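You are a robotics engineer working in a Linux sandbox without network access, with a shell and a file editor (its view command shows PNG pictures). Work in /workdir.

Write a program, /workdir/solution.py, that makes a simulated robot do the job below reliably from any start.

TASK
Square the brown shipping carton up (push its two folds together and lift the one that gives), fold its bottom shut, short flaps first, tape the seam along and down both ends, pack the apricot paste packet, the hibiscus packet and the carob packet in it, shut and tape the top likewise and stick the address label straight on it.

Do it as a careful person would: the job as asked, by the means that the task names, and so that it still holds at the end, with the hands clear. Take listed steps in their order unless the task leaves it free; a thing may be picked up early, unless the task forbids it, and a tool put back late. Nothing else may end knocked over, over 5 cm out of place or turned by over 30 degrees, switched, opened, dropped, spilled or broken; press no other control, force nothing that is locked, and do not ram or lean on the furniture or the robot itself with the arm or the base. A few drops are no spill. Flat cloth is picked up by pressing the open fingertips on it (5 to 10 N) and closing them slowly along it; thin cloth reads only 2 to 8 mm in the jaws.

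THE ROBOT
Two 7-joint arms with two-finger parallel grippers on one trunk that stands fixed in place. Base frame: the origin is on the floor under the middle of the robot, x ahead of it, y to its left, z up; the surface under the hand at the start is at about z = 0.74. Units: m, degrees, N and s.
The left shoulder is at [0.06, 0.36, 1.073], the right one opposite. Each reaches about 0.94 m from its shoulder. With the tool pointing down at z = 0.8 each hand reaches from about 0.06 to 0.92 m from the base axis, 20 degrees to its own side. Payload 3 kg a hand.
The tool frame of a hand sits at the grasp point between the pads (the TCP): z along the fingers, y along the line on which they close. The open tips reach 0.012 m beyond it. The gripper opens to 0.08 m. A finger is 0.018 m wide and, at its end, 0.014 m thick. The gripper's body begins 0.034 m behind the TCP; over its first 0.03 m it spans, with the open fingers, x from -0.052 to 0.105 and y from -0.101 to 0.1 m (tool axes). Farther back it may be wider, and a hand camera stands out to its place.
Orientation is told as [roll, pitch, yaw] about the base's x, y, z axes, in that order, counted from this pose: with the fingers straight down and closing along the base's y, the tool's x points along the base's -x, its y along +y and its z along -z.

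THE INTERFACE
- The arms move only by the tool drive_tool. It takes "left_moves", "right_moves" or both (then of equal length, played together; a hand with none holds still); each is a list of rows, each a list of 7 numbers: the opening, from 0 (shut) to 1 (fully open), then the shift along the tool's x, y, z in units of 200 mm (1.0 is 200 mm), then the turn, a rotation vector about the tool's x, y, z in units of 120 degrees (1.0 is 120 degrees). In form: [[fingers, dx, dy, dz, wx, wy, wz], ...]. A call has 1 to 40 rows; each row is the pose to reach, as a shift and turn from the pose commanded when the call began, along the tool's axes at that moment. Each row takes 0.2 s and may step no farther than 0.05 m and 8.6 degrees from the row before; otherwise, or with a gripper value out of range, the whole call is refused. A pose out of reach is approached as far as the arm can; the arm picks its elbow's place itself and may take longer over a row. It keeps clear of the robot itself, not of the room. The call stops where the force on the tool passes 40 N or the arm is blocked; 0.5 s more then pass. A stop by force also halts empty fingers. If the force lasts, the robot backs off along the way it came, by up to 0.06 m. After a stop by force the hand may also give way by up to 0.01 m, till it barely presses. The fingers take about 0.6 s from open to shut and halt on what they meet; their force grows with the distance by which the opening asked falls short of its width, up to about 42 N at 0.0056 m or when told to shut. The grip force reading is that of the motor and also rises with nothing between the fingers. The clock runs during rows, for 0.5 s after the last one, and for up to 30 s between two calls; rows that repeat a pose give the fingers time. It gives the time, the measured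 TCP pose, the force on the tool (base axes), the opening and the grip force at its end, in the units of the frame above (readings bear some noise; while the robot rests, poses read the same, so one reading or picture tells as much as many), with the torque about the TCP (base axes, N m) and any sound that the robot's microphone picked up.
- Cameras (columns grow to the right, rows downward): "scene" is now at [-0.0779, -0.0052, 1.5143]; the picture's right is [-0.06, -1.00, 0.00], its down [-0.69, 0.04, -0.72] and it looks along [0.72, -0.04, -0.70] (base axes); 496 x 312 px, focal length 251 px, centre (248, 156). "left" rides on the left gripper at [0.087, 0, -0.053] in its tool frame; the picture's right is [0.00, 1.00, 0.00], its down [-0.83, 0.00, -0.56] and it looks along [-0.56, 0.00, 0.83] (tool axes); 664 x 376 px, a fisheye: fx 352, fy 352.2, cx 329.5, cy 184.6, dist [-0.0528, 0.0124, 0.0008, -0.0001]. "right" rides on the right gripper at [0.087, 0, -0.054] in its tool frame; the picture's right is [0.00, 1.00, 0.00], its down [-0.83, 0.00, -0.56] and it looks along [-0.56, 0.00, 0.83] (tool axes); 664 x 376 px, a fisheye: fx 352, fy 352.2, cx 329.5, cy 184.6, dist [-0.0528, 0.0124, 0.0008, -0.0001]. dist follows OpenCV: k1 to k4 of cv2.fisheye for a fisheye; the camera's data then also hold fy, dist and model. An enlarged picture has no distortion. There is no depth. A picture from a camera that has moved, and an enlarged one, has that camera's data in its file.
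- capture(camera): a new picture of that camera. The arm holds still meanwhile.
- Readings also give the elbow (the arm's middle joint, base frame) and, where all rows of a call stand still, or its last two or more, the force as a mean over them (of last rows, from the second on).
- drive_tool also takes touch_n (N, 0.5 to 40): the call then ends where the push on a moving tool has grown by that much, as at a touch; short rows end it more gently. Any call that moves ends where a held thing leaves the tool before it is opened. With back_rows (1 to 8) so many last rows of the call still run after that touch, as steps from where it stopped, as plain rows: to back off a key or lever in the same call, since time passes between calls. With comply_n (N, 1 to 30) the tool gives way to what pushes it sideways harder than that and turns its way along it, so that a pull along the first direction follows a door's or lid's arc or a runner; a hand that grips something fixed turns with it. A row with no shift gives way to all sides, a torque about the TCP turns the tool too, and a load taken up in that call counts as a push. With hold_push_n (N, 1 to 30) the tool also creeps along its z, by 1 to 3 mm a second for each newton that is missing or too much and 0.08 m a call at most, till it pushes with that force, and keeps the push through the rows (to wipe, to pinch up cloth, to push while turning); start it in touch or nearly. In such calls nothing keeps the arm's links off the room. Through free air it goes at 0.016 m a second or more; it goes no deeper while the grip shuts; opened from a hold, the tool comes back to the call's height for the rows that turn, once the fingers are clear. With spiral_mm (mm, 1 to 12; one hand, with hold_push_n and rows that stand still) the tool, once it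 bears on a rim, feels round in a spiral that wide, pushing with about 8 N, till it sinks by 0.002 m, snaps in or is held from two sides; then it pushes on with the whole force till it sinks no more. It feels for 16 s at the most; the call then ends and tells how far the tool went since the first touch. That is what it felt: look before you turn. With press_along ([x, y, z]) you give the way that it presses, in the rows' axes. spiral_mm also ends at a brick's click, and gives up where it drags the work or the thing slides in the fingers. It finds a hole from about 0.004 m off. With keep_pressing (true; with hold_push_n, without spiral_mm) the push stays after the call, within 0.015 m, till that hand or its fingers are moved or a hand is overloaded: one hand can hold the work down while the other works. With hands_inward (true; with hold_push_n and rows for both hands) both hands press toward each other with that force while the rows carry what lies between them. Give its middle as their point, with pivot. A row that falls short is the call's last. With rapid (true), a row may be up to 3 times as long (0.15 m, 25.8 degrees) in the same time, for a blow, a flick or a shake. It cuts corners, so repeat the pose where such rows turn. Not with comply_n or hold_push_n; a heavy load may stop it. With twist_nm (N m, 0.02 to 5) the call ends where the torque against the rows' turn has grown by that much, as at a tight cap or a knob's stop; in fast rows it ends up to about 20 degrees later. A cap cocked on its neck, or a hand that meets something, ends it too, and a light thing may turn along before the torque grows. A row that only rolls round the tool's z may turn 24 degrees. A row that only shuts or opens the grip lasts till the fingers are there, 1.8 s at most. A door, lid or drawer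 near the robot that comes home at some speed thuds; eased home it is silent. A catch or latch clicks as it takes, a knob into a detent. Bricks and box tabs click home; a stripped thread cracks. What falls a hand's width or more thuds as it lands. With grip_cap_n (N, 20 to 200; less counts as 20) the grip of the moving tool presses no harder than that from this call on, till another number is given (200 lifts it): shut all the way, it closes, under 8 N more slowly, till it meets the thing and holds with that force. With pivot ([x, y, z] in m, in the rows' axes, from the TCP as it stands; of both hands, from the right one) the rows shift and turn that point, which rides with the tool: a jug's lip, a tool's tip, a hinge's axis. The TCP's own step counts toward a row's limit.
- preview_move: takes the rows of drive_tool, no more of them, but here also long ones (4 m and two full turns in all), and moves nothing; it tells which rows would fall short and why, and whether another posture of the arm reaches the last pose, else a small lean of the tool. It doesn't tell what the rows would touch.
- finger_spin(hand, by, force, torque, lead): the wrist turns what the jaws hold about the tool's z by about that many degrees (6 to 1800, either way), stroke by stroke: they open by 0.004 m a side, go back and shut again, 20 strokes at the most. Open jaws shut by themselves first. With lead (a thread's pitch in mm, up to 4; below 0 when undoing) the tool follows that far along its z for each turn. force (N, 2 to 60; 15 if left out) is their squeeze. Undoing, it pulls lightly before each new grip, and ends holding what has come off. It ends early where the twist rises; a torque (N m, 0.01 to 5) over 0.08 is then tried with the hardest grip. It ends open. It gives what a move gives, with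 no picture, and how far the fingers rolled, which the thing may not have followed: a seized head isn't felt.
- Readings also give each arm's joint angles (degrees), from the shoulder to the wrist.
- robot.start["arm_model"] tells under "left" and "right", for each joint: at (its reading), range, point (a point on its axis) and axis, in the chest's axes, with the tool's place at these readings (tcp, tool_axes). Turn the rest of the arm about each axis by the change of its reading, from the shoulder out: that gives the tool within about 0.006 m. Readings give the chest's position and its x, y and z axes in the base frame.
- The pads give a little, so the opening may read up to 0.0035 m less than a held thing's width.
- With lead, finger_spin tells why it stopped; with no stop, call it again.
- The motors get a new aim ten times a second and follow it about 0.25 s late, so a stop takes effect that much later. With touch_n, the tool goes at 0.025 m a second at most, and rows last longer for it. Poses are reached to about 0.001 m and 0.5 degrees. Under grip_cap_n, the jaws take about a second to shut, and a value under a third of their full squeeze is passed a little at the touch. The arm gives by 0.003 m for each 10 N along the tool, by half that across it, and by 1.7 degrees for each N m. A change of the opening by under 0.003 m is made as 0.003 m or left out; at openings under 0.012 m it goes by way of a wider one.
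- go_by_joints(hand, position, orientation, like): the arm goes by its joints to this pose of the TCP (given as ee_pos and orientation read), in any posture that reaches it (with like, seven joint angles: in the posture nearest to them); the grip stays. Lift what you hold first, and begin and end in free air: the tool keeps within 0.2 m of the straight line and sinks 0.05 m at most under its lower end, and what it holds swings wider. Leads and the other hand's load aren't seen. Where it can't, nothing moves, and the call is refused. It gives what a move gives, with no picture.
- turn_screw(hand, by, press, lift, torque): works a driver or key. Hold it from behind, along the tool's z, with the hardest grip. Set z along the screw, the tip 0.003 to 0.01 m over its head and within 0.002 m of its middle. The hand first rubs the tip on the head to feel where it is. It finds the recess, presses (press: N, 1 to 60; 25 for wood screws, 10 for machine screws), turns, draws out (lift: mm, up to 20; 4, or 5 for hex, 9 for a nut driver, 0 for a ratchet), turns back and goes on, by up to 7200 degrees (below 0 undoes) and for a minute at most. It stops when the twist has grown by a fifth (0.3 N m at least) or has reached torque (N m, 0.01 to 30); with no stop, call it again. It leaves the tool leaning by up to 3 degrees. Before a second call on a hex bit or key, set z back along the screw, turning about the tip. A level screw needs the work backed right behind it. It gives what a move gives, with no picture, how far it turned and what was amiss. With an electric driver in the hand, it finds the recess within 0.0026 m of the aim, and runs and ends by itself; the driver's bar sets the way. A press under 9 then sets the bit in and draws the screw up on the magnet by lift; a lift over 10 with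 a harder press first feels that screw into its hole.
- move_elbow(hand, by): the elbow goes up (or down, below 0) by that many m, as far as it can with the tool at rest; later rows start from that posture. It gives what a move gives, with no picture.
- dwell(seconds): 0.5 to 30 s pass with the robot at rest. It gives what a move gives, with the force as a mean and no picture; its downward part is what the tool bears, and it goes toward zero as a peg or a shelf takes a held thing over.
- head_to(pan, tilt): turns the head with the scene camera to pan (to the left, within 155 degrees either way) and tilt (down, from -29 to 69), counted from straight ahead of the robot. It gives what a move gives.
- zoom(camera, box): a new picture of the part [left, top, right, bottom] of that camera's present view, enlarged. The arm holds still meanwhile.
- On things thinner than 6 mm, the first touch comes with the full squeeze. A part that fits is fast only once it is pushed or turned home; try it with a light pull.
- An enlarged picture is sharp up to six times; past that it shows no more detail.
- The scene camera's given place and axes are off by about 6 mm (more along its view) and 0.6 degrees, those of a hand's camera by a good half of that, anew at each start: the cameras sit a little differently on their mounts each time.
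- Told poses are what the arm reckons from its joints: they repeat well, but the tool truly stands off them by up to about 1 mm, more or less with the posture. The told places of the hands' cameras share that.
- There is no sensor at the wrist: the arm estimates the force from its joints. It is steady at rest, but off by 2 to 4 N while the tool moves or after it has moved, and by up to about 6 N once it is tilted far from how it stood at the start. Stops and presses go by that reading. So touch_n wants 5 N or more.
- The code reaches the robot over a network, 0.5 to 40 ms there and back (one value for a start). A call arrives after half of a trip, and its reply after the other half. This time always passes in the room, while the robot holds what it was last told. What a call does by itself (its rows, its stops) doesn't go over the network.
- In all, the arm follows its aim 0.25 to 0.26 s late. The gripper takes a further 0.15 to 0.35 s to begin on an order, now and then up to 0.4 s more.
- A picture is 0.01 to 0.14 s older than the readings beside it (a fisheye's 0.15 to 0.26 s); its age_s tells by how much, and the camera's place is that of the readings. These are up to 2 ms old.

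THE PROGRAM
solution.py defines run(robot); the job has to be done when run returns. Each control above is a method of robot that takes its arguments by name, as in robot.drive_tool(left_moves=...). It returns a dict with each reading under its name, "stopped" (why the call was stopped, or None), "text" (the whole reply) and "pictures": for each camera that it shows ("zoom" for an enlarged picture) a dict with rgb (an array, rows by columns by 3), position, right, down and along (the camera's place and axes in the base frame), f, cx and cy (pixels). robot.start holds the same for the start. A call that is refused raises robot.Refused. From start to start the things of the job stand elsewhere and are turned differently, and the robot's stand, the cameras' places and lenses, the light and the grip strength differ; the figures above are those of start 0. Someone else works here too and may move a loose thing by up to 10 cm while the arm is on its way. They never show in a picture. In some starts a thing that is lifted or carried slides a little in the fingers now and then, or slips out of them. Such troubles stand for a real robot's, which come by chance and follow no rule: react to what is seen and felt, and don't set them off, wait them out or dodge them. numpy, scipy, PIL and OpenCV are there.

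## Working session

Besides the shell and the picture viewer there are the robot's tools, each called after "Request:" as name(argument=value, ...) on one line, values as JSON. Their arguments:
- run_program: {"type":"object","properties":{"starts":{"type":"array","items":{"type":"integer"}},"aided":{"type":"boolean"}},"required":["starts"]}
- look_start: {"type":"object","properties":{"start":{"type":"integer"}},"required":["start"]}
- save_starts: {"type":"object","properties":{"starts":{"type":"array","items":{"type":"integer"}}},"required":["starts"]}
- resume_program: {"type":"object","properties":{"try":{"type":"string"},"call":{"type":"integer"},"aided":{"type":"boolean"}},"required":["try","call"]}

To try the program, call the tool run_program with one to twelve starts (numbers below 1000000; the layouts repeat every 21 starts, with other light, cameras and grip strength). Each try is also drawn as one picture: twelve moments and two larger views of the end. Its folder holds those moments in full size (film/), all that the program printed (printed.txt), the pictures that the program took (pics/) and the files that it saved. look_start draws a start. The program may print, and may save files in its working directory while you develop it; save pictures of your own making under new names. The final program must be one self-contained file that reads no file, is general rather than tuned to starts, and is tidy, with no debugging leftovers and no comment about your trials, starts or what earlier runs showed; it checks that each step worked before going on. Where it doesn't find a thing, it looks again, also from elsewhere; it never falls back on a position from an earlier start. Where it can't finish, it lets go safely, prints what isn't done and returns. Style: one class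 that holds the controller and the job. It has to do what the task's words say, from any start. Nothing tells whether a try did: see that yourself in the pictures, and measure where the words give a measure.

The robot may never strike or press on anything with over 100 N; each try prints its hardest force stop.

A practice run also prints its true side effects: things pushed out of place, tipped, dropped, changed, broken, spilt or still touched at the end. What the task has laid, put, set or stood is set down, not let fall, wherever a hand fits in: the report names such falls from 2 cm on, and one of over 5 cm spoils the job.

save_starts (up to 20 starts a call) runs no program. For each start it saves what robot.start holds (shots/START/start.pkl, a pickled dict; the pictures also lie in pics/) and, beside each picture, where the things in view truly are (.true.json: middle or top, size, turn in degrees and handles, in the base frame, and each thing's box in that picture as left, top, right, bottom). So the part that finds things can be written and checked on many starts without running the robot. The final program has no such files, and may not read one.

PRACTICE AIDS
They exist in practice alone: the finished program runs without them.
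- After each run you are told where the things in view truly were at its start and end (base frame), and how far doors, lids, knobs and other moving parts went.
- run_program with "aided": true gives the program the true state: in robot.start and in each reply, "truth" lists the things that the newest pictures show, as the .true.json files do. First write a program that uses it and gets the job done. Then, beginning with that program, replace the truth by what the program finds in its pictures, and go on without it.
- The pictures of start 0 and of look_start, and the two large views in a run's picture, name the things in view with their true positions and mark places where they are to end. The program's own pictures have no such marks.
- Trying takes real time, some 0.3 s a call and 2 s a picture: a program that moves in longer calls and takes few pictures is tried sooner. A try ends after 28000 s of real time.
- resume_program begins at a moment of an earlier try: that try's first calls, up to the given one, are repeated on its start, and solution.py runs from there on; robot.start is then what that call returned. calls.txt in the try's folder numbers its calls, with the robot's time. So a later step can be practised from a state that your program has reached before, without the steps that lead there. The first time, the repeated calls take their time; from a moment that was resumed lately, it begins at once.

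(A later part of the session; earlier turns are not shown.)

```bash
cd /workdir && sed -n 1,188p src/e_steps.py
```

```text
    # ---------------------------------------------------------------- the carton

    def squeeze(self, k):
        """How hard the hands press towards each other; k points to the left one."""
        return (self.reading("left", "wrist_force") - self.reading("right", "wrist_force")) @ k / 2

    def drag(self, places):
        """Presses on the flat carton and draws it along the table through the places.

        It follows a turn best under an upright hand whose fingertips are on one wall."""
        options = list(itertools.product(HANDS, (0, 90, 180, 270), (0, 25)))
        ways = [[pressing(hand, place, spin, lean) for place in places] for hand, spin, lean in options]
        way = ways[self.easiest([way[::2] for way in ways], dislikes=[spin % 180 / 30 + lean / 12 for _, spin, lean in options])]
        self.approach(moved(way[0], 0.025 * Z), *way[::2])
        self.move(way[0], step=0.003)
        self.move(*way, step=0.006, swing=3)
        self.move(moved(way[-1], 0.04 * Z), step=0.01)

    def see_tube(self, *guesses):
        """Measures the carton at any stage of being squared up and gives the angle of its short walls."""
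        self.park()
        if self.creased:
            *place, angle = self.see_carton(tube_model, *((*guess, angle) for guess in guesses for angle in (85, 45, 5)))
            self.places["carton"] = vec(*place)
            if angle > 4.5:
                return angle
        self.see_flat(*guesses)
        return 0

    def lay_out(self):
        """Moves the carton, unless it stands too high for that, to where both hands have room at its folds,
        looking at it after each part of a long turn. Gives the angle of its short walls."""
        angle = self.see_tube(self.places["carton"])
        goal = self.best_place(self.squaring_cost, range(-120, -74, 15))
        for _ in range(10):
            place = self.places["carton"]
            if angle > 50 or sum(self.squaring_cost(place)) < sum(self.squaring_cost(goal)) + 1.5 or near(place, goal, 0.005, 3):
                return angle
            stops = [stop for stop in self.route(place, goal) if abs(wrap(stop[2] - place[2])) < 50]
            self.drag(stops)
            angle = self.see_tube(stops[-1], stops[len(stops) // 2], place)
        raise RuntimeError("the flat carton did not come along")

    def squeeze_folds(self, fold, u):
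        """Pushes the folds together until the one that gives can be lifted, and tells how far that took."""
        free, push = self.squeeze(-u), 0.008
        for _ in range(6):
            self.move(fold(0, push), step=0.004)
            missing = 30 - self.squeeze(-u) + free
            if missing < 2:
                return push
            push += min(0.006, 0.00045 * missing)
        raise RuntimeError("the hands did not meet the carton's folds")

    def raise_walls(self, way, u):
        """A jolt stops the hands on the way; they then go on a little higher, or draw apart if it keeps happening."""
        for _ in range(3):
            with contextlib.suppress(RuntimeError):
                return self.move(*way, step=0.006)
            way = [moved(goal, 0.001 * Z) for goal in way if goal["right"][0][2] > self.aim["right"][0][2] or goal is way[-1]]
        self.move({**self.here("left", by=-0.07 * u), **self.here("right", by=0.06 * u)}, step=0.006, exact=False)
        raise RuntimeError("the short walls did not rise")

    def square_up(self):
        """Raises the short walls and bends them well past upright, as they spring back."""
        start = self.lay_out()
        place = self.places["carton"]
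        fold, u = functools.partial(folding, place, self.folder(place)[1]), heading(place[2])
        self.approach(moved(fold(start, -0.014), 0.04 * Z), fold(60, 0))
        self.lower(fold(start, -0.012))
        self.creased = True
        push = 0.011 if start else self.squeeze_folds(fold, u)
        arc = ((4, 1), (7, 0.94), (11, 0.7), (15, 0.47), (20, 0.3), (30, 0.18), *((angle, 0) for angle in (40, 50, 60, 68, 75, 80, 85, 90)))
        self.raise_walls([fold(angle, max(0.002, share * push), np.interp(angle, (50, 60, 75, 85), (0, 0.002, 0.002, 0.008)))
                          for angle, share in arc if angle > min(start - 3, 84)], u)
        self.withdraw("left", 0.05 * Z - 0.03 * u, 0.2 * Z - 0.05 * u)
        self.park("left")
        self.move(*(only("right", fold(angle, 0.002, 0.008 - (angle - 90) / 9000)) for angle in range(95, 141, 5)), step=0.008, exact=False)
        self.wait(6)
        self.move(*(only("right", fold(angle, 0, -0.001)) for angle in range(130, 79, -10)), step=0.012)
        self.withdraw("right", 0.03 * Z + 0.02 * u)
        angle = self.see_tube(place)
        if abs(angle - 90) > 14:
            raise RuntimeError("the carton did not stay square")
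        middle, u = frame(*self.places["carton"])
        self.box = vec(*(middle + u * (run_in(angle) - HALF_WIDE * (1 - cos(angle))))[:2], yaw_of(-u))

    def tumble(self, start, shape):
        """Takes the carton between the hands, turns its near side up and sets it down on the bench."""
        clamp = functools.partial(tumbling, start, self.bench, shape, self.tumbler(start, self.bench, shape, (35, 42, 50))[1])
        self.approach(*(clamp(*point) for point in TUMBLE_WAY))
        free = self.squeeze(heading(start[2]))
        self.move(clamp(0, -0.005), step=0.004)
        if self.squeeze(heading(start[2])) - free < 4:
            raise RuntimeError("the hands did not meet the carton's sides")
        self.move(*(clamp(f, -0.005, 0.015) for f in np.linspace(0, 1, 16)), step=0.02)
        self.move(clamp(1, -0.005, 0.0005), step=0.004)
        self.move(*(clamp(*point) for point in TUMBLE_WAY[-2:]), step=0.005)

    def stand_up(self):
        self.tumble(self.box, TUBE_UP)
        self.see_box(self.bench, 0, 0)

    def turn_over(self):
        self.tumble(self.box + 90 * Z, BOX_OVER)
        self.tumble(self.bench, BOX_UP)
        self.rim = LOW_RIM
        self.see_box(self.bench + 90 * Z, 0, 0)

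    def bring(self, goal, sides):
        """Slides the standing carton to a place by one of the flaps on the given sides, unless it is there or they are all down."""
        self.see_box(self.box, *self.bends)
        for _ in range(3):
            start, (short, long) = self.box, self.bends
            if near(start, goal, 0.015, 5, 180) or long > 25:
                self.box = vec(*start[:2], goal[2] + wrap(start[2] - goal[2], 180))
                return
            ways = [sliding(hand, start, end, self.rim, side, long if side % 180 else short, camera)
                    for end in (goal, goal + 180 * Z) if abs(wrap(end[2] - start[2])) < 120
                    for hand in HANDS for side in sides for camera in (1, -1)]
            before, around, *way, after = ways[self.easiest([[*way[::2], self.hover(way[-1], 1.07)] for way in ways])]
            self.approach(before, *way[::2], after)
            self.move(around, moved(way[0], jaws=0.8), step=0.01)
            self.move(way[0], rest=5, grip_cap_n=200)
            self.move(*way, step=0.015, swing=5)
            self.move(moved(way[-1], jaws=0.6), rest=3)
            self.move(after, step=0.02, exact=False)
            self.see_box(goal, short, long)
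        raise RuntimeError("the carton did not come along")

    def spread_flaps(self, place, half):
        push = functools.partial(spreading, place, half)
        self.approach(moved(push(-16), 0.05 * Z), push(90))
        self.move(*(push(bend) for bend in (-16, *range(0, 91, 15))), step=0.008)
        self.wait(4)
        self.move(*(push(bend) for bend in (75, 60, 45, 30, 15)), step=0.015)
        self.move(moved(push(15), 0.08 * Z))

    def open_long_flaps(self):
        self.bring(self.bench + 90 * Z, (0, 180))
        self.spread_flaps(self.box - 90 * Z, HALF_WIDE)
        self.see_box(self.box, self.bends[0], -45)
        if self.bends[1] > -25:
            raise RuntimeError("the long flaps did not stay open")

    def open_short_flaps(self):
        self.bring(self.berth, (0, 180))
        self.spread_flaps(self.box, HALF_LONG)
        self.see_box(self.box, -45, self.bends[1])
        if self.bends[0] > -25:
            raise RuntimeError("the short flaps did not stay open")

    def fold_short_flaps(self):
        self.bring(self.bench if self.rim == HIGH_RIM else self.berth, (90, 270))
        push = functools.partial(tucking, self.box, self.rim)
        self.approach(push(-0.075, 0.022, 0.2), push(0.038, 0))
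        self.move(push(-0.05, 0.024, 0.2), push(-0.03, 0.038, 0.6), push(-0.008, 0.045), push(0.02, 0.04), push(0.033, 0.025),
                  push(0.038, 0.005), push(0.038, -0.01), push(0.034, -0.022), push(0.026 - 0.003 * (self.rim == HIGH_RIM), -0.027), step=0.006)
        self.wait(10)
        self.move(push(0.035, 0.04), step=0.012)
        self.move(push(-0.02, 0.1))
        self.see_box(self.box, 80, self.bends[1])
        if self.bends[0] < 45:
            raise RuntimeError("the short flaps did not stay down")

    def fold_long_flaps(self):
        """A short flap that stands up a little would jam the long ones, so where there is room one hand holds it down at first."""
        self.bring(self.dock, (90, 270))
        place = self.box
        push = functools.partial(closing, place, self.rim)
        outside, way = push(-70, 0.08), [push(bend) for bend in range(-45, 76, 15)]
        if self.bends[1] < -30:
            holder, folder = sorted(HANDS, key=lambda hand: self.trouble(holding(hand, self.box)))
            hold = functools.partial(holding, holder, self.box)
            self.approach({**outside, **hold(0, 0.07)}, {**way[6], **hold()}, outside, push(90))
            self.move(hold(), step=0.008)
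            self.move(*(only(folder, goal) for goal in way[:7]), step=0.007)
            self.move(hold(0.03, 0.065), moved(only(holder, outside), 0.05 * Z), only(holder, outside), step=0.02)
            way[:6] = [{**goal, **only(folder, way[6])} for goal in way[:6]]
        else:
            self.approach(outside, push(90))
        self.move(*way, push(90), step=0.007)
        self.wait(10)
        self.move(*(push(bend) for bend in (75, 60, 45, 30)), step=0.012)
        self.see_box(self.box, 90, 50)
        if self.bends[1] < 35 or not near(self.box, place, 0.018, 8):
            raise RuntimeError("the long flaps did not stay down")
```

```bash
cd /workdir && cat src/b_poses.py
```

```text
# Goals of the hands: dicts from a hand to (position, axes, opening). A way is a list of goals.
# A grasp is a way that begins where the hand looks at the thing and ends with the jaws shut on it and two goals that lift it.

LOW_RIM, HIGH_RIM = TABLE + WALL + BOARD, TABLE + WALL + FLAP
TIP, HEEL, TOE = vec(0, 0, 0.012), vec(-0.009, 0, 0.012), vec(0.009, 0, 0.012)

# The gun's frame: from the roll's middle along the handle to the head, to the left of that and up, as it lies.
ROLLER, GRIP, GUN_TILT = vec(0.104, -0.056, 0), vec(-0.064, -0.022, 0.007), 5
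GUN = np.vstack([beads((-0.177, -0.022, 0), (-0.067, -0.022, 0), 4, 0.017), beads(ROLLER - 0.015 * Z, ROLLER + 0.015 * Z, 2, 0.015),
                 [(0.028 * cos(a), 0.028 * sin(a), 0, 0.033) for a in range(0, 360, 60)], (0.063, -0.041, 0, 0.028)])
GUN_AXES = axes(-X * sin(GUN_TILT) - Z * cos(GUN_TILT), -X)
GUN_IN_HAND = carried(GUN, -GRIP @ GUN_AXES, GUN_AXES.T)


def frame(x, y, yaw):
    return vec(x, y, 0), heading(yaw)


def pressing(hand, place, spin, lean):
    """Fingertips on the middle of the flat carton."""
    centre, u = frame(*place)
    return {hand: (*placing(centre + (TABLE + 0.004) * Z, leaning(turn(Z, spin) @ u, lean, -1), TOE if lean else TIP), 1.0)}


def folding(place, camera, angle, push, press=0.0):
    """The left hand behind the fold that stays down and the right hand on the other, the short walls raised by angle."""
    middle, u = frame(*place)
    foot = middle + u * (run_in(angle) - HALF_FLAT) + TABLE * Z
    lean = np.interp(angle, (40, 68), (0, 23))
    p, R = placing(foot + push * u + (np.interp(angle, (25, 42), (0.001, 0.0028)) + 0.017 * sin(lean)) * Z, leaning(u, lean, -1), HEEL)
    body = p + R @ vec(-0.052, 0, -0.04) - foot
    p -= u * max(0, body @ u - body[2] * cos(angle) / max(sin(angle), 0.01) + BOARD - push)
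    fold = foot + 2 * HALF_LONG * u + 2 * HALF_WIDE * (cos(angle) * u + sin(angle) * Z)
    fold += (0.0015 + 0.004 * max(0, cos(angle)) - press) * Z + (np.interp(angle, (60, 88), (0.018, -0.003)) - push) * u
    slanted = leaning(-u, np.interp(angle, (60, 90, 135), (8, 20, 35)), camera)
    return {"left": (p, R, 0.25), "right": (*placing(fold, slanted, HEEL if camera > 0 else TOE), 0.7)}


def between(start, end, f):
    return start + f * vec(*(end - start)[:2], wrap(end[2] - start[2]))


def near(place, other, distance, angle, period=360):
    return math.dist(place[:2], other[:2]) < distance and abs(wrap(place[2] - other[2], period)) < angle


def tumbling(start, end, shape, tilt, f, gap, lift=0.0):
    """Both hands on the carton's sides, the part f through a quarter turn that brings its near side up.

    The yaws of start and end point to the left hand. The shape gives half the width between the hands, how far the
    carton reaches behind and below the fingertips, how far above its middle these are and the hands' lean.
    The hands point ahead by tilt at first."""
    half, back, below, above, lean = shape
    centre, k = frame(*between(start, end, f))
    centre -= left_of(k) * above * f
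    d = -Z * cos(tilt - 90 * f) - left_of(k) * sin(tilt - 90 * f)
    centre[2] = TABLE + back * sin(90 * f) + below * cos(90 * f) + lift
    return {hand: (*placing(centre - n * (half + gap), axes(n * sin(lean) + d * cos(lean), d * sin(lean) - n * cos(lean)), HEEL), 0.6)
            for hand, n in (("left", -k), ("right", k))}


TUBE_UP = (HALF_LONG + BOARD, HALF_TUBE, 0.09, 0.0165, 50)
BOX_OVER = (HALF_WIDE + BOARD, HALF_LONG + BOARD, 0.1, 0, 55)
BOX_UP = (HALF_WIDE + BOARD, 0.075, HALF_LONG + BOARD, 0, 50)
TUMBLE_WAY = [(0, 0.015), (0.25, 0, 0.015), (0.5, 0, 0.015), (0.75, 0, 0.015), (1, 0.006), (1, 0.02, 0.025)]


def tucking(place, rim, along, up, jaws=1.0):
    """The inner finger of each hand at a short flap, so far inside and above its hinge."""
    centre, k = frame(*place)
    goals = {}
    for hand, n in (("left", -k), ("right", k)):
        R = axes(n * sin(20) - Z * cos(20), left_of(k))
        finger = TIP + Y * (0.007 + 0.04 * jaws) * np.sign(R[:, 1] @ n)
        goals[hand] = (*placing(centre + n * (along - HALF_LONG) + Z * (rim - BOARD + up), R, finger), jaws)
    return goals


def closing(place, rim, bend, radius=None):
    """The hands on the outsides of the long flaps, which are bent inwards by bend."""
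    centre, t = frame(*place)
    radius = radius or np.interp(bend, (45, 75), (0.059, 0.048))
    return {hand: (*placing(centre + n * (radius * sin(bend) - BOARD * cos(bend) - HALF_WIDE)
                            + Z * (rim + radius * cos(bend) + BOARD * sin(bend)), leaning(n, 38, -1), TOE if bend > 52 else HEEL), 0.7)
            for hand, n in (("left", -left_of(t)), ("right", left_of(t)))}


def holding(hand, place, back=0.0, up=0.0):
    """One hand's fingertips on both short flaps of the packed carton, close to the long flap on its own side."""
    centre, t = frame(*place)
    n = left_of(t) * (1 if hand == "right" else -1)
    return {hand: (*placing(centre + n * (0.028 - HALF_WIDE - back) + Z * (LOW_RIM - 0.006 + up), leaning(n, 12, -1), TIP), 1.0)}


def spreading(place, half, bend):
    """The hands on the insides of the flaps that stand half from the centre, which are bent outwards by bend."""
    centre, k = frame(*place)
    hinge = LOW_RIM - BOARD * (half > HALF_WIDE)
    return {hand: (*placing(centre + n * (half + 0.052 * sin(bend)) + Z * (hinge + 0.052 * cos(bend)), leaning(-n, 22, -1), TOE), 0.6)
            for hand, n in (("left", k), ("right", -k))}


def sliding(hand, start, end, rim, side, bend, camera):
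    """The way of a hand that slides the carton by the flap on the side so many degrees from the seam's direction,
    raising a flap that lies far out. The jaws are open at the first two goals and at the last."""
    def pinch(f, bend, jaws):
        centre, out = frame(*between(start, end, f) + side * Z)
        up, fingers = (Z * cos(angle) - out * sin(angle) for angle in (bend, raised))
        return {hand: (centre + out * (half + BOARD / 2) + Z * hinge + up * (FLAP - 0.014), axes(-fingers, camera * left_of(out)), jaws)}

    (half, hinge), raised = (HALF_WIDE, rim) if side % 180 else (HALF_LONG, rim - BOARD), max(bend, -25)
    return [moved(pinch(0, bend, 0.8), back=0.045), pinch(0, bend, 0.8), *(pinch(f, raised, 0.0) for f in np.linspace(0, 1, 9)),
            moved(pinch(1, raised, 0.6), back=0.06)]


def gun_grasps(place):
    """The jaws slide along the handle up to the roll, rolled towards the robot as far as the reach demands.
    They lift the gun level."""
    def at(roll, ahead, up, jaws, aside=0.0):
        return {"left": (centre + R @ (GRIP + (ahead, aside, 0)) + (TABLE + 0.029 + up) * Z, R @ turn(X, roll) @ GUN_AXES, jaws)}

    def way(roll, loose):
        return [at(roll, -0.014, 0.08, 0.7), at(roll, -0.014, 0.035, 0.7), at(roll, -0.014, 0, 0.7), *[at(roll, -0.014, 0, loose)] * 5,
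                at(roll, 0.016, 0, loose), at(roll, 0.014, 0, loose), at(roll, 0.014, 0, 0.0),
                at(roll, 0.014, 0.04, 0.0), at(0, 0.014, 0.09, 0.0, -0.207 * sin(roll))]

    centre, R = frame(*place)[0], turn(Z, place[2])
    return [way(roll, 0.35 + (roll / 65) ** 2) for roll in (0, 5, 10, 15, 20, 28, 35)]


def handle_model(droop, sunk, aside, swung):
    """The gun's handle, turned and shifted in the jaws, in the frame that the gun should have."""
    corners = CUBE * (0.064, 0.011, 0.0065) + (-0.126, -0.022, 0.0025) - GRIP
    return [("red", corners @ (turn(Z, swung) @ turn(Y, droop)).T + GRIP + (0, aside, -sunk))]


def taping(place, top, s, h, lean, cant=0.0, aside=0.0, droop=0.0):
    """The gun with its roller s along the seam and h above the top, its handle leaning forwards and canted to the left.
    The hand makes up for the gun's droop in the jaws."""
    centre, t = frame(*place)
    a, b = -Z * cos(lean) - t * sin(lean), -t * cos(lean) + Z * sin(lean)
    R = turn(t, -cant) @ np.column_stack([a, b, np.cross(a, b)])
    return {"left": (centre + s * t + aside * left_of(t) + (top + h) * Z + R @ (GRIP - ROLLER), R @ turn(Y, -droop) @ GUN_AXES, 0.0)}


def steadying(place, top, s, spin, lean, camera, jaws=1.0):
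    """The right hand's fingertips on the top, on both sides of the seam."""
    centre, t = frame(*place)
    R = leaning(turn(Z, spin) @ t, lean, camera)
    return {"right": (*placing(centre + s * t + top * Z, R, TIP - camera * 0.009 * sin(min(90, 4 * lean)) * X), jaws)}


def gun_way(lean, cant=0):
    """Points on the gun's way. The more it leans at the far end, the less its push prises the jaws apart there;
    canting it leaves the wrist more room for that."""
    return [(-0.03, 0.08, -10, 0, 0.22), (-0.15, 0.04, -25, 0, 0.1), (-0.143, -0.03, -37), (-0.12, 0.015, -25), (-0.075, 0.0125, -25),
            (0.01, 0.0125, 15), (0.1, 0.0125, 50), (0.12, -0.012, lean, cant), (0.12, -0.044, lean, cant)]


AHEAD_OF_GUN = [(0.052, spin, lean, 1) for spin in (55, 45, 65) for lean in (45, 50)]
BEHIND_GUN = [(-0.055, spin, lean, -1) for spin in (0, 30, 60) for lean in (0, 20, 40)]


def packet_grasps(place, height):
    centre, along = frame(*place)
    goals = [{"left": (centre + (TABLE + TRAY + height - 0.006) * Z, turn(along, roll) @ leaning(way * along, 20), 0.85)}
             for roll in (0, 6, -6) for way in (1, -1)]
    return [[moved(goal, 0.04 * Z, 0.04), moved(goal, back=0.035), goal, *(moved(goal, h * Z, jaws=0.0) for h in (0, 0.02, 0.05))] for goal in goals]


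def packing(place, along, roll, height):
    centre, k = frame(*place)
    across = -left_of(k)
    return {"left": (centre + along * k + 0.008 * across + (TABLE + height) * Z, turn(across, roll) @ leaning(across, 20), 0.0)}


OPEN_FLAPS = (0, 0, 0.12, HALF_LONG + 0.057, HALF_WIDE + 0.057, 0.03)
SLOTS = {"apricot paste packet": (-0.056, -25, 0.06), "hibiscus packet": (0.0, 0, 0.074), "carob packet": (0.058, 25, 0.068)}


def label_grasp(bend, d, lean):
    """The jaws round the label's free third, which begins at bend."""
    return {"right": (*placing(bend, axes(d * sin(lean) - Z * cos(lean), left_of(d)), (0, 0, 0.033)), 0.0)}


def label_grasps(place):
    middle, d = frame(*place)
    goal = label_grasp(middle - d * LABEL_LONG / 6 + (TABLE + FEEDER) * Z, d, 55)
    return [[moved(goal, 0.04 * Z, 0.04, 0.8), moved(goal, -0.04 * d, jaws=0.8), goal, moved(goal, 0.03 * d + 0.075 * Z), moved(goal, 0.02 * d + 0.13 * Z)]]


def labelling(place, slope):
    """The label with its far edge on the top and the rest sloping up to the jaws."""
    centre, t = frame(*place)
    edge = centre + t * LABEL_LONG / 2 + (LOW_RIM + 0.0005) * Z
    return label_grasp(edge + (LABEL_LONG * 2 / 3 + 0.001 * (1 - slope / 45)) * (Z * sin(slope) - t * cos(slope)), t, 45 + slope / 3)


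def dabbing(hand, place, s, up):
    """A hand with its lower fingertip s along the label and so far above it."""
    centre, t = frame(*place)
    R = axes(t * sin(30) - Z * cos(30), left_of(t))
    return {hand: (*placing(centre + s * t + (LOW_RIM + up) * Z, R, TIP - 0.02 * Y * np.sign(R[2, 1])), 0.16)}


def only(hand, goals):
    return {hand: goals[hand]}


def moved(goals, by=0.0, back=0.0, jaws=None):
    """The same goals shifted, drawn back along the fingers or with another opening."""
    return {hand: (p + by - back * R[:, 2], R, opening if jaws is None else jaws) for hand, (p, R, opening) in goals.items()}


def legs(way, step, swing):
    """A way cut into straight legs of so many m and degrees at most."""
    path = way[:1]
    for goal in way[1:]:
        moves = {hand: (p, R, goal[hand][0] - p, Rotation.from_matrix(R.T @ goal[hand][1]).as_rotvec()) for hand, (p, R, _) in path[-1].items()}
        count = max(math.ceil(max(1, np.linalg.norm(shift) / step, math.degrees(np.linalg.norm(w)) / swing)) for _, _, shift, w in moves.values())
        path += [{hand: (p + shift * f, R @ Rotation.from_rotvec(w * f).as_matrix(), goal[hand][2]) for hand, (p, R, shift, w) in moves.items()}
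                 for f in np.arange(1, count + 1) / count]
    return path
```

```bash
cd /workdir && cat src/c_arms.py
```

```text
class Job:
    """Makes up, packs, tapes and labels the carton. A step that did not work raises RuntimeError."""

    def __init__(self, robot):
        self.robot = robot
        self.state = robot.start
        self.aim = {hand: (*self.pose(hand), min(1.0, self.state[hand + "_opening"] / 0.08)) for hand in HANDS}
        self.tint = {camera: table_tint(picture) for camera, picture in robot.start.get("pictures", {}).items()}
        self.sounds, self.places, self.parks, self.homes = "", {}, {}, {}
        self.table = self.head = self.bench = self.berth = self.dock = self.gun_way = self.box = self.bends = self.load = None
        self.skew, self.rim, self.creased, self.taped = (np.eye(3), np.zeros(3)), HIGH_RIM, False, False

    # ---------------------------------------------------------------- moving the arms

    def pose(self, hand):
        R = Rotation.from_euler("xyz", self.state[hand + "_orientation"], degrees=True).as_matrix()
        return vec(*self.state[hand + "_ee_pos"]), R @ TOOL_DOWN

    def reading(self, hand, name):
        return np.array(self.state[f"{hand}_{name}"])

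    def has_gun(self, *hands):
        return self.load == "tape gun" and "left" in hands

    def wait(self, seconds):
        self.state = self.robot.dwell(seconds=seconds)

    def rows(self, hand, path):
        p0, R0, _ = self.aim[hand]
        return [[float(jaws), *(R0.T @ (p - p0) / 0.2).tolist(),
                 *(Rotation.from_matrix(R0.T @ R).as_rotvec() / math.radians(120)).tolist()] for p, R, jaws in path]

    def move(self, *goals, step=0.04, swing=7.5, rest=0, exact=True, **options):
        """Drives the hands through the goals in straight lines, by so many m and degrees a row.

        Unless the move is exact, a goal out of reach is approached as far as the arm can.
        The gun is moved slowly, as a jolt makes it droop in a weak grip."""
        if self.has_gun(*goals[0]):
            step, swing = min(step, 0.018), min(swing, 5)
        path = legs([self.here(*goals[0]), *goals], step, swing)
        path += path[-1:] * rest
        for first in range(1, len(path), 40):
            part, failed = path[first:first + 40], None
            self.state = self.robot.drive_tool(
                **{hand + "_moves": self.rows(hand, [row[hand] for row in part]) for hand in part[0]}, **options)
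            self.sounds += " ".join(line for line in self.state["text"].splitlines() if "heard" in line)
            self.aim.update(part[-1])
            for hand, (p, _, jaws) in part[-1].items():
                short = math.dist(self.pose(hand)[0], p) > 0.012 + 0.0008 * math.hypot(*self.reading(hand, "wrist_force"))
                if short or self.state["stopped"] or f"{hand} hand out of reach" in self.state["text"]:
                    self.aim[hand] = (*self.pose(hand), jaws)
                failed = failed or self.state["stopped"] or (short and exact and f"the {hand} hand fell short of its goal")
            if failed:
                raise RuntimeError(failed)

    def lower(self, goal):
        """Goes the last bit to a goal slowly, and back if a hand comes down on something."""
        before, free = self.here(*goal), {hand: self.reading(hand, "wrist_force") for hand in goal}
        self.move(goal, step=0.008)
        if max((self.reading(hand, "wrist_force") - free[hand])[2] for hand in goal) > 10:
            self.move(before, step=0.01)
            raise RuntimeError("a hand came down on something")

    def here(self, *hands, **change):
        return moved({hand: self.aim[hand] for hand in hands}, **change)

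    def withdraw(self, hand, *shifts, step=0.04):
        self.move(*(self.here(hand, by=shift) for shift in shifts), step=step, exact=False)

    def course(self, hand, way, start=None):
        """How awkward a way is for an arm at best, and its postures at the goals, None at those out of reach.

        The arm has to keep off the walls, and the hand off the shoulder's axle. From its first posture on, which may be given,
        the arm moves its joints as little as it can; where one of them runs out, it swings round."""
        (middle, ahead), worst, total, tracks = frame(*self.table), np.zeros(1), 0, []
        last = None if start is None else (*forward(hand, start), start[None])
        for p, R, _ in (goal[hand] for goal in way):
            q, tilt, *joints = postures(hand, p, R)
            if not len(q):
                worst = np.maximum(worst, 30 + 100 * abs(np.linalg.norm(p - 0.207 * R[:, 2] - SHOULDER[hand]) - 0.5))
                tracks.append(None)
                continue
            strain = strains(q, tilt)
            for joint, room in zip(joints, (0.15, 0.09, 0.09)):
                strain += (np.clip(abs((joint - middle) @ left_of(ahead)) + room - TABLE_WIDTH / 2, 0, None) / 0.015) ** 2
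            reach = (p - SHOULDER[hand]) * MIRROR[hand]
            if reach @ reach < 0.1:
                along_axle = abs(np.sin(np.radians(q[:, 0])) * reach[0] + np.cos(np.radians(q[:, 0])) * reach[1])
                strain += (np.maximum(0, 0.225 - np.sqrt(reach @ reach + 0.08 ** 2 - 0.16 * along_axle)) / 0.015) ** 2
            if last:
                nearest = ((q * q).sum(1) - 2 * last[2] @ q.T).argmin(1)
                usual = 30 + 250 * math.dist(p, last[0]) + 75 * np.linalg.norm(cv2.Rodrigues(R.T @ last[1])[0])
                q, strain = q[nearest], strain[nearest] + (np.clip(abs(q[nearest] - last[2]).max(1) - usual, 0, None) / 8) ** 2
            strain = 30 * np.tanh(strain / 30)
            worst, total, last = np.maximum(worst, strain), total + strain, (p, R, q)
            tracks.append(q)
        cost = worst + 0.2 * total / len(way)
        return cost.min(), [None if q is None else q[cost.argmin()] for q in tracks]

    def hover(self, goals, height):
        """Goals at travelling height over the given ones, drawn towards the middle of the reach as far as that demands."""
        above = {}
        for hand, (p, R, jaws) in goals.items():
            poses = [(flat(p) + Z * max(height, p[2]) + easing(hand, p) * back, R, jaws) for back in np.arange(0, 0.3, 0.02)]
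            above[hand] = poses[np.argmin([self.course(hand, [{hand: pose}])[0] + 0.3 * k for k, pose in enumerate(poses)])]
        return above

    def entry(self, way, height=1.07):
        """A way in short legs, beginning at travelling height."""
        return legs([self.hover(way[0], height), *way], 0.08, 25)

    def rise(self, *hands, height=1.07):
        """Lifts the hands to travelling height; one that cannot go straight up is eased first and, if empty, set more upright."""
        if min(self.aim[hand][0][2] for hand in hands) < height - 0.01:
            self.move(self.hover(self.here(*hands), height), exact=False)
        for hand in hands:
            p, R, jaws = self.aim[hand]
            if p[2] < height - 0.04:
                righting = Rotation.from_rotvec(np.cross(R[:, 2], -Z) * (0 if self.load else 0.6)).as_matrix()
                self.move({hand: (p + 0.12 * easing(hand, p), righting @ R, jaws)}, exact=False)
                self.move(self.hover(self.here(hand), height))

    def swing_to(self, hand, *way):
        """Takes a hand through free air to the first goal of a way, in the easiest posture for all of it."""
        def via(f):
            place, turned = forward(hand, start + (goal - start) * f) if f < 1 else (p, R)
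            return vec(*place[:2], max(place[2], low)), turned, jaws

        (p, R, _), start, goal = way[0][hand], self.reading(hand, "joint angles"), self.course(hand, way)[1][0]
        if goal is None:
            raise RuntimeError(f"the {hand} hand cannot reach {np.round(p, 2)}")
        low, jaws = min(p[2], self.aim[hand][0][2]), self.aim[hand][2]
        if self.has_gun(hand):
            self.move(*({hand: via(k / 6)} for k in range(1, 7)), exact=False)
            start = self.reading(hand, "joint angles")
        parts = 1 + int(abs(goal - start)[:6].max() / 50)
        for k in range(1, parts + 1):
            place, turned, _ = via(k / parts)
            angles = Rotation.from_matrix(turned @ TOOL_DOWN).as_euler("xyz", degrees=True)
            try:
                self.state = self.robot.go_by_joints(hand=hand, position=place.tolist(), orientation=angles.tolist(),
                                                     like=(start + (goal - start) * k / parts).tolist())
                self.aim[hand] = (*self.pose(hand), jaws)
            except self.robot.Refused:
                self.move(*({hand: via((k - rest) / parts)} for rest in (0.8, 0.6, 0.4, 0.2, 0)), exact=False)
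            if self.state["stopped"]:
                raise RuntimeError(self.state["stopped"])

    def approach(self, *way, height=1.07):
        """Brings the hands over the first goal of a way, in postures that suit all of it, and down to that goal."""
        self.rise(*way[0], height=height)
        self.move({hand: (*self.aim[hand][:2], jaws) for hand, (_, _, jaws) in way[0].items()})
        for hand in way[0]:
            self.swing_to(hand, *self.entry(way, height))
        self.move(way[0])

    def park(self, *hands):
        """Lifts the hands and takes them out of the head camera's view of the carton."""
        hands = [hand for hand in hands or HANDS if np.linalg.norm(self.aim[hand][0] - self.parks[hand][0]) > 0.01]
        if hands:
            self.rise(*hands)
        for hand in hands:
            self.swing_to(hand, self.parks)

    # ---------------------------------------------------------------- planning

    def crowding(self, balls, margin, without=""):
        """How far spheres come inside a margin round the walls, the table, its back part and the things on it."""
        blocks = [(*self.table, 0, side * (TABLE_WIDTH / 2 + 0.5), 0, 2, 0.5, 2) for side in (-1, 1)]
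        blocks += [(*self.table, WORK_DEPTH + 0.3 + back, 0, 0, 0.3, 1, height) for back, height in ((0, 0.1), (0.04, 0.3))]
        blocks += [(*self.table, 0.5, 0, -0.1 - margin, 0.5, 1, 0.1)]
        blocks += [(*place, *part) for name, place in self.places.items() if name != without for part in BULK.get(name, ())]
        blocks = np.array(blocks)
        room = clearances(balls, blocks)
        return ((np.maximum(0, margin - room) / 0.01) ** 2 + np.maximum(0, 0.005 - room) / 0.001 * (blocks[:, 5] == 0)).sum()

    def sweep(self, hand, way, without="", gun=False, start=None):
        """How awkward and how tight a way is for an arm, and the spheres that the arm takes up at each goal."""
        strain, track = self.course(hand, way, start)
        balls = [carried(PALM, *goal[hand][:2]) if q is None else spheres(hand, q, goal[hand][2]) for goal, q in zip(way, track)]
        if gun:
            guns = [carried(GUN_IN_HAND, *goal[hand][:2]) for goal in way]
            strain += max(clash(held, arm[:8]) if q is not None else 0 for held, arm, q in zip(guns, balls, track))
            balls = [np.vstack(parts) for parts in zip(balls, guns)]
        return strain + self.crowding(np.vstack(balls), 0.015, without), balls

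    def trouble(self, *way, without=""):
        return sum(self.sweep(hand, [goal for goal in way if hand in goal], without)[0] for hand in way[0])

    def easiest(self, ways, without="", dislikes=0):
        """The index of the way for one hand that gives the least trouble, the other arm staying where it is."""
        def cost(way):
            (hand,), (other,) = way[0], set(HANDS) - set(way[0])
            strain, balls = self.sweep(hand, self.entry(way), without)
            return strain + clash(np.vstack(balls), spheres(other, self.reading(other, "joint angles"), 1.0))

        return np.argmin(np.add([cost(way) for way in ways], dislikes))

    def folder(self, place):
        """The better side for the right hand's camera in squaring: the cost and the side."""
        return min((self.trouble(folding(place, camera, 0, -0.01), folding(place, camera, 60, 0),
                                 only("right", folding(place, camera, 135, 0))), camera) for camera in (1, -1))

    def tumbler(self, start, end, shape, tilts=(35, 50)):
        """The best tilt of the hands for a quarter turn: the cost and the tilt."""
        return min((self.trouble(*(tumbling(start, end, shape, tilt, *point) for point in TUMBLE_WAY)), tilt) for tilt in tilts)

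    def steadier(self, place, top, options, left):
        """The first easy way of holding the carton down that keeps off the left arm's spheres: the cost and the way."""
        goals = [steadying(place, top, *option) for option in options]
        arms = [self.sweep("right", [moved(goal, 0.12 * Z - 0.1 * heading(place[2] + 90)), moved(goal, 0.06 * Z), goal]) for goal in goals]
        costs = [strain + clash(np.vstack(left), np.vstack(right)) + 0.1 * k for k, (strain, right) in enumerate(arms)]
        return min(costs), options[np.argmin(costs)]

    def footing(self, place, half, margin=0.02, resting=None):
        """How badly a carton of these half sizes fits on the table at a place; all but its resting part may stand out."""
        front, ahead = frame(*self.table)
        depth = ((outline(place, resting or half)[:, :3] - front) @ ahead).min()
        return self.crowding(outline(place, half), margin) + (max(0, 0.02 - depth) / 0.035) ** 4

    def route(self, start, end):
        """The places through which the flat carton best passes from start to end, turning where there is room for that."""
        count = 2 + int(abs(wrap(end[2] - start[2])) / 8)
        yaws = start[2] + wrap(end[2] - start[2]) * np.clip(np.arange(-2, count + 3) / count, 0, 1)
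        grid = np.vstack([start[:2], end[:2], (start + end)[:2] / 2 + 0.014 * np.array(list(itertools.product(range(-9, 10), repeat=2)))])
        hops = ((grid[:, None] - grid) ** 2).sum(2) / 0.03 ** 2
        costs, trails = hops[0], []
        for yaw in yaws:
            through = (costs + [self.footing((*point, yaw), (HALF_FLAT, HALF_TUBE), 0.02, (0.06, 0.05)) for point in grid])[:, None] + hops
            costs, trails = through.min(0), [through.argmin(0), *trails]
        k, places = 1, [end]
        for yaw, trail in zip(yaws[::-1], trails):
            k = trail[k]
            places.insert(0, vec(*grid[k], yaw))
        return [start, *places]

    def squaring_cost(self, place):
        """The flat carton's place for squaring; it slides to the left hand then, which must not bring it near the table's back."""
        (middle, u), ahead = frame(*place), heading(self.table[2])
        way, tube = place - self.places["carton"], middle + 0.01 * u + 0.04 * max(0, -u @ ahead) * ahead
        yield math.hypot(*way[:2]) / 0.1 + abs(wrap(way[2])) / 90 + (max(0, wrap(place[2] + 78)) / 8) ** 2
        yield 2 * self.footing(place, (HALF_FLAT, HALF_TUBE), 0.012, (HALF_LONG + 0.02, WALL / 2 + 0.01))
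        yield self.folder(place)[0]
        yield self.tumbler(vec(*tube[:2], place[2] + 180), self.bench, TUBE_UP)[0] / 2

    def bench_cost(self, place):
        """The carton's place for the work in which the hands face each other; its yaw points to the left hand."""
        yield max(self.footing(place + side * Z, (HALF_LONG + BOARD, HALF_WIDE + BOARD)) for side in (0, 90))
        yield self.trouble(tucking(place, HIGH_RIM, -0.075, 0.022, 0.2), tucking(place, HIGH_RIM, 0.038, 0.02)) / 2
        yield self.trouble(spreading(place, HALF_WIDE, -16), spreading(place, HALF_WIDE, 90)) / 2
        yield self.tumbler(place, place, BOX_UP)[0] / 2
        yield self.tumbler(place, place, TUBE_UP)[0] / 2

    def berth_cost(self, place):
        """The carton's place for packing, where its open flaps leave room for the hand at the packets."""
        yield math.dist(place[:2], self.bench[:2]) / 0.1 + abs(place[2] - self.bench[2]) / 40
        yield self.footing(place, (HALF_LONG + BOARD, HALF_WIDE + BOARD))
        palms = [carried(PALM, *way[-3]["left"][:2]) for name, (*_, height) in PACKETS.items() if name in self.places
                 for way in packet_grasps(self.places[name], height)[:2]]
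        yield sum(max(0, 0.03 - clearances(palm, vec(*place, *OPEN_FLAPS)[None])[0]) ** 2 for palm in palms) / 0.01 ** 2
        yield self.trouble(spreading(place, HALF_LONG, -16), spreading(place, HALF_LONG, 90)) / 2
        yield self.trouble(tucking(place, LOW_RIM, -0.075, 0.022, 0.2), tucking(place, LOW_RIM, 0.038, -0.02)) / 2
        yield self.trouble(*(packing(place, *slot) for slot in SLOTS.values())) / 2

    def dock_cost(self, place):
        """The carton's place for taping and labelling; its yaw is the way of the gun."""
        yield self.footing(place, (HALF_LONG + BOARD, HALF_WIDE + BOARD))
        for top in (LOW_RIM, HIGH_RIM):
            cost, left = self.sweep("left", [taping(place, top, *point) for point in self.gun_way], gun=True)
            yield cost
            yield (self.steadier(place, top, AHEAD_OF_GUN[:4], left[:5])[0] + self.steadier(place, top, BEHIND_GUN[1::2], left[6:])[0]) / 2
        yield self.trouble(closing(place, LOW_RIM, -70, 0.08), closing(place, HIGH_RIM, 90)) / 2 + self.trouble(labelling(place, 0)) / 2
        yield self.tumbler(place + 90 * Z, self.bench, BOX_OVER)[0] / 2

    def best_place(self, costs, yaws):
        """The place round the carton with the least sum of costs; hopeless ones are dropped early."""
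        def total(*place):
            for cost in itertools.accumulate(costs(vec(*place))):
                if cost > 2 * min(tried.values(), default=math.inf) + 5:
                    return cost + 10
            tried[place] = cost
            return cost

        front, ahead = frame(*self.table)
        middle = front + left_of(ahead) * ((frame(*self.places["carton"])[0] - front) @ left_of(ahead))
        tried = {}
        for depth, side, yaw in itertools.product((0.15, 0.12, 0.1, 0.19, 0.22, 0.25), (0, 0.03, -0.03, 0.06, -0.07, 0.09, 0.12), yaws):
            total(*(middle + depth * ahead + side * left_of(ahead))[:2], yaw)
        for seed in sorted(tried, key=tried.get)[:1 if min(tried.values()) < 4 else 4]:
            descend(total, vec(*seed), (0.02, 0.02, 7), 40)
        return vec(*min(tried, key=tried.get))
```

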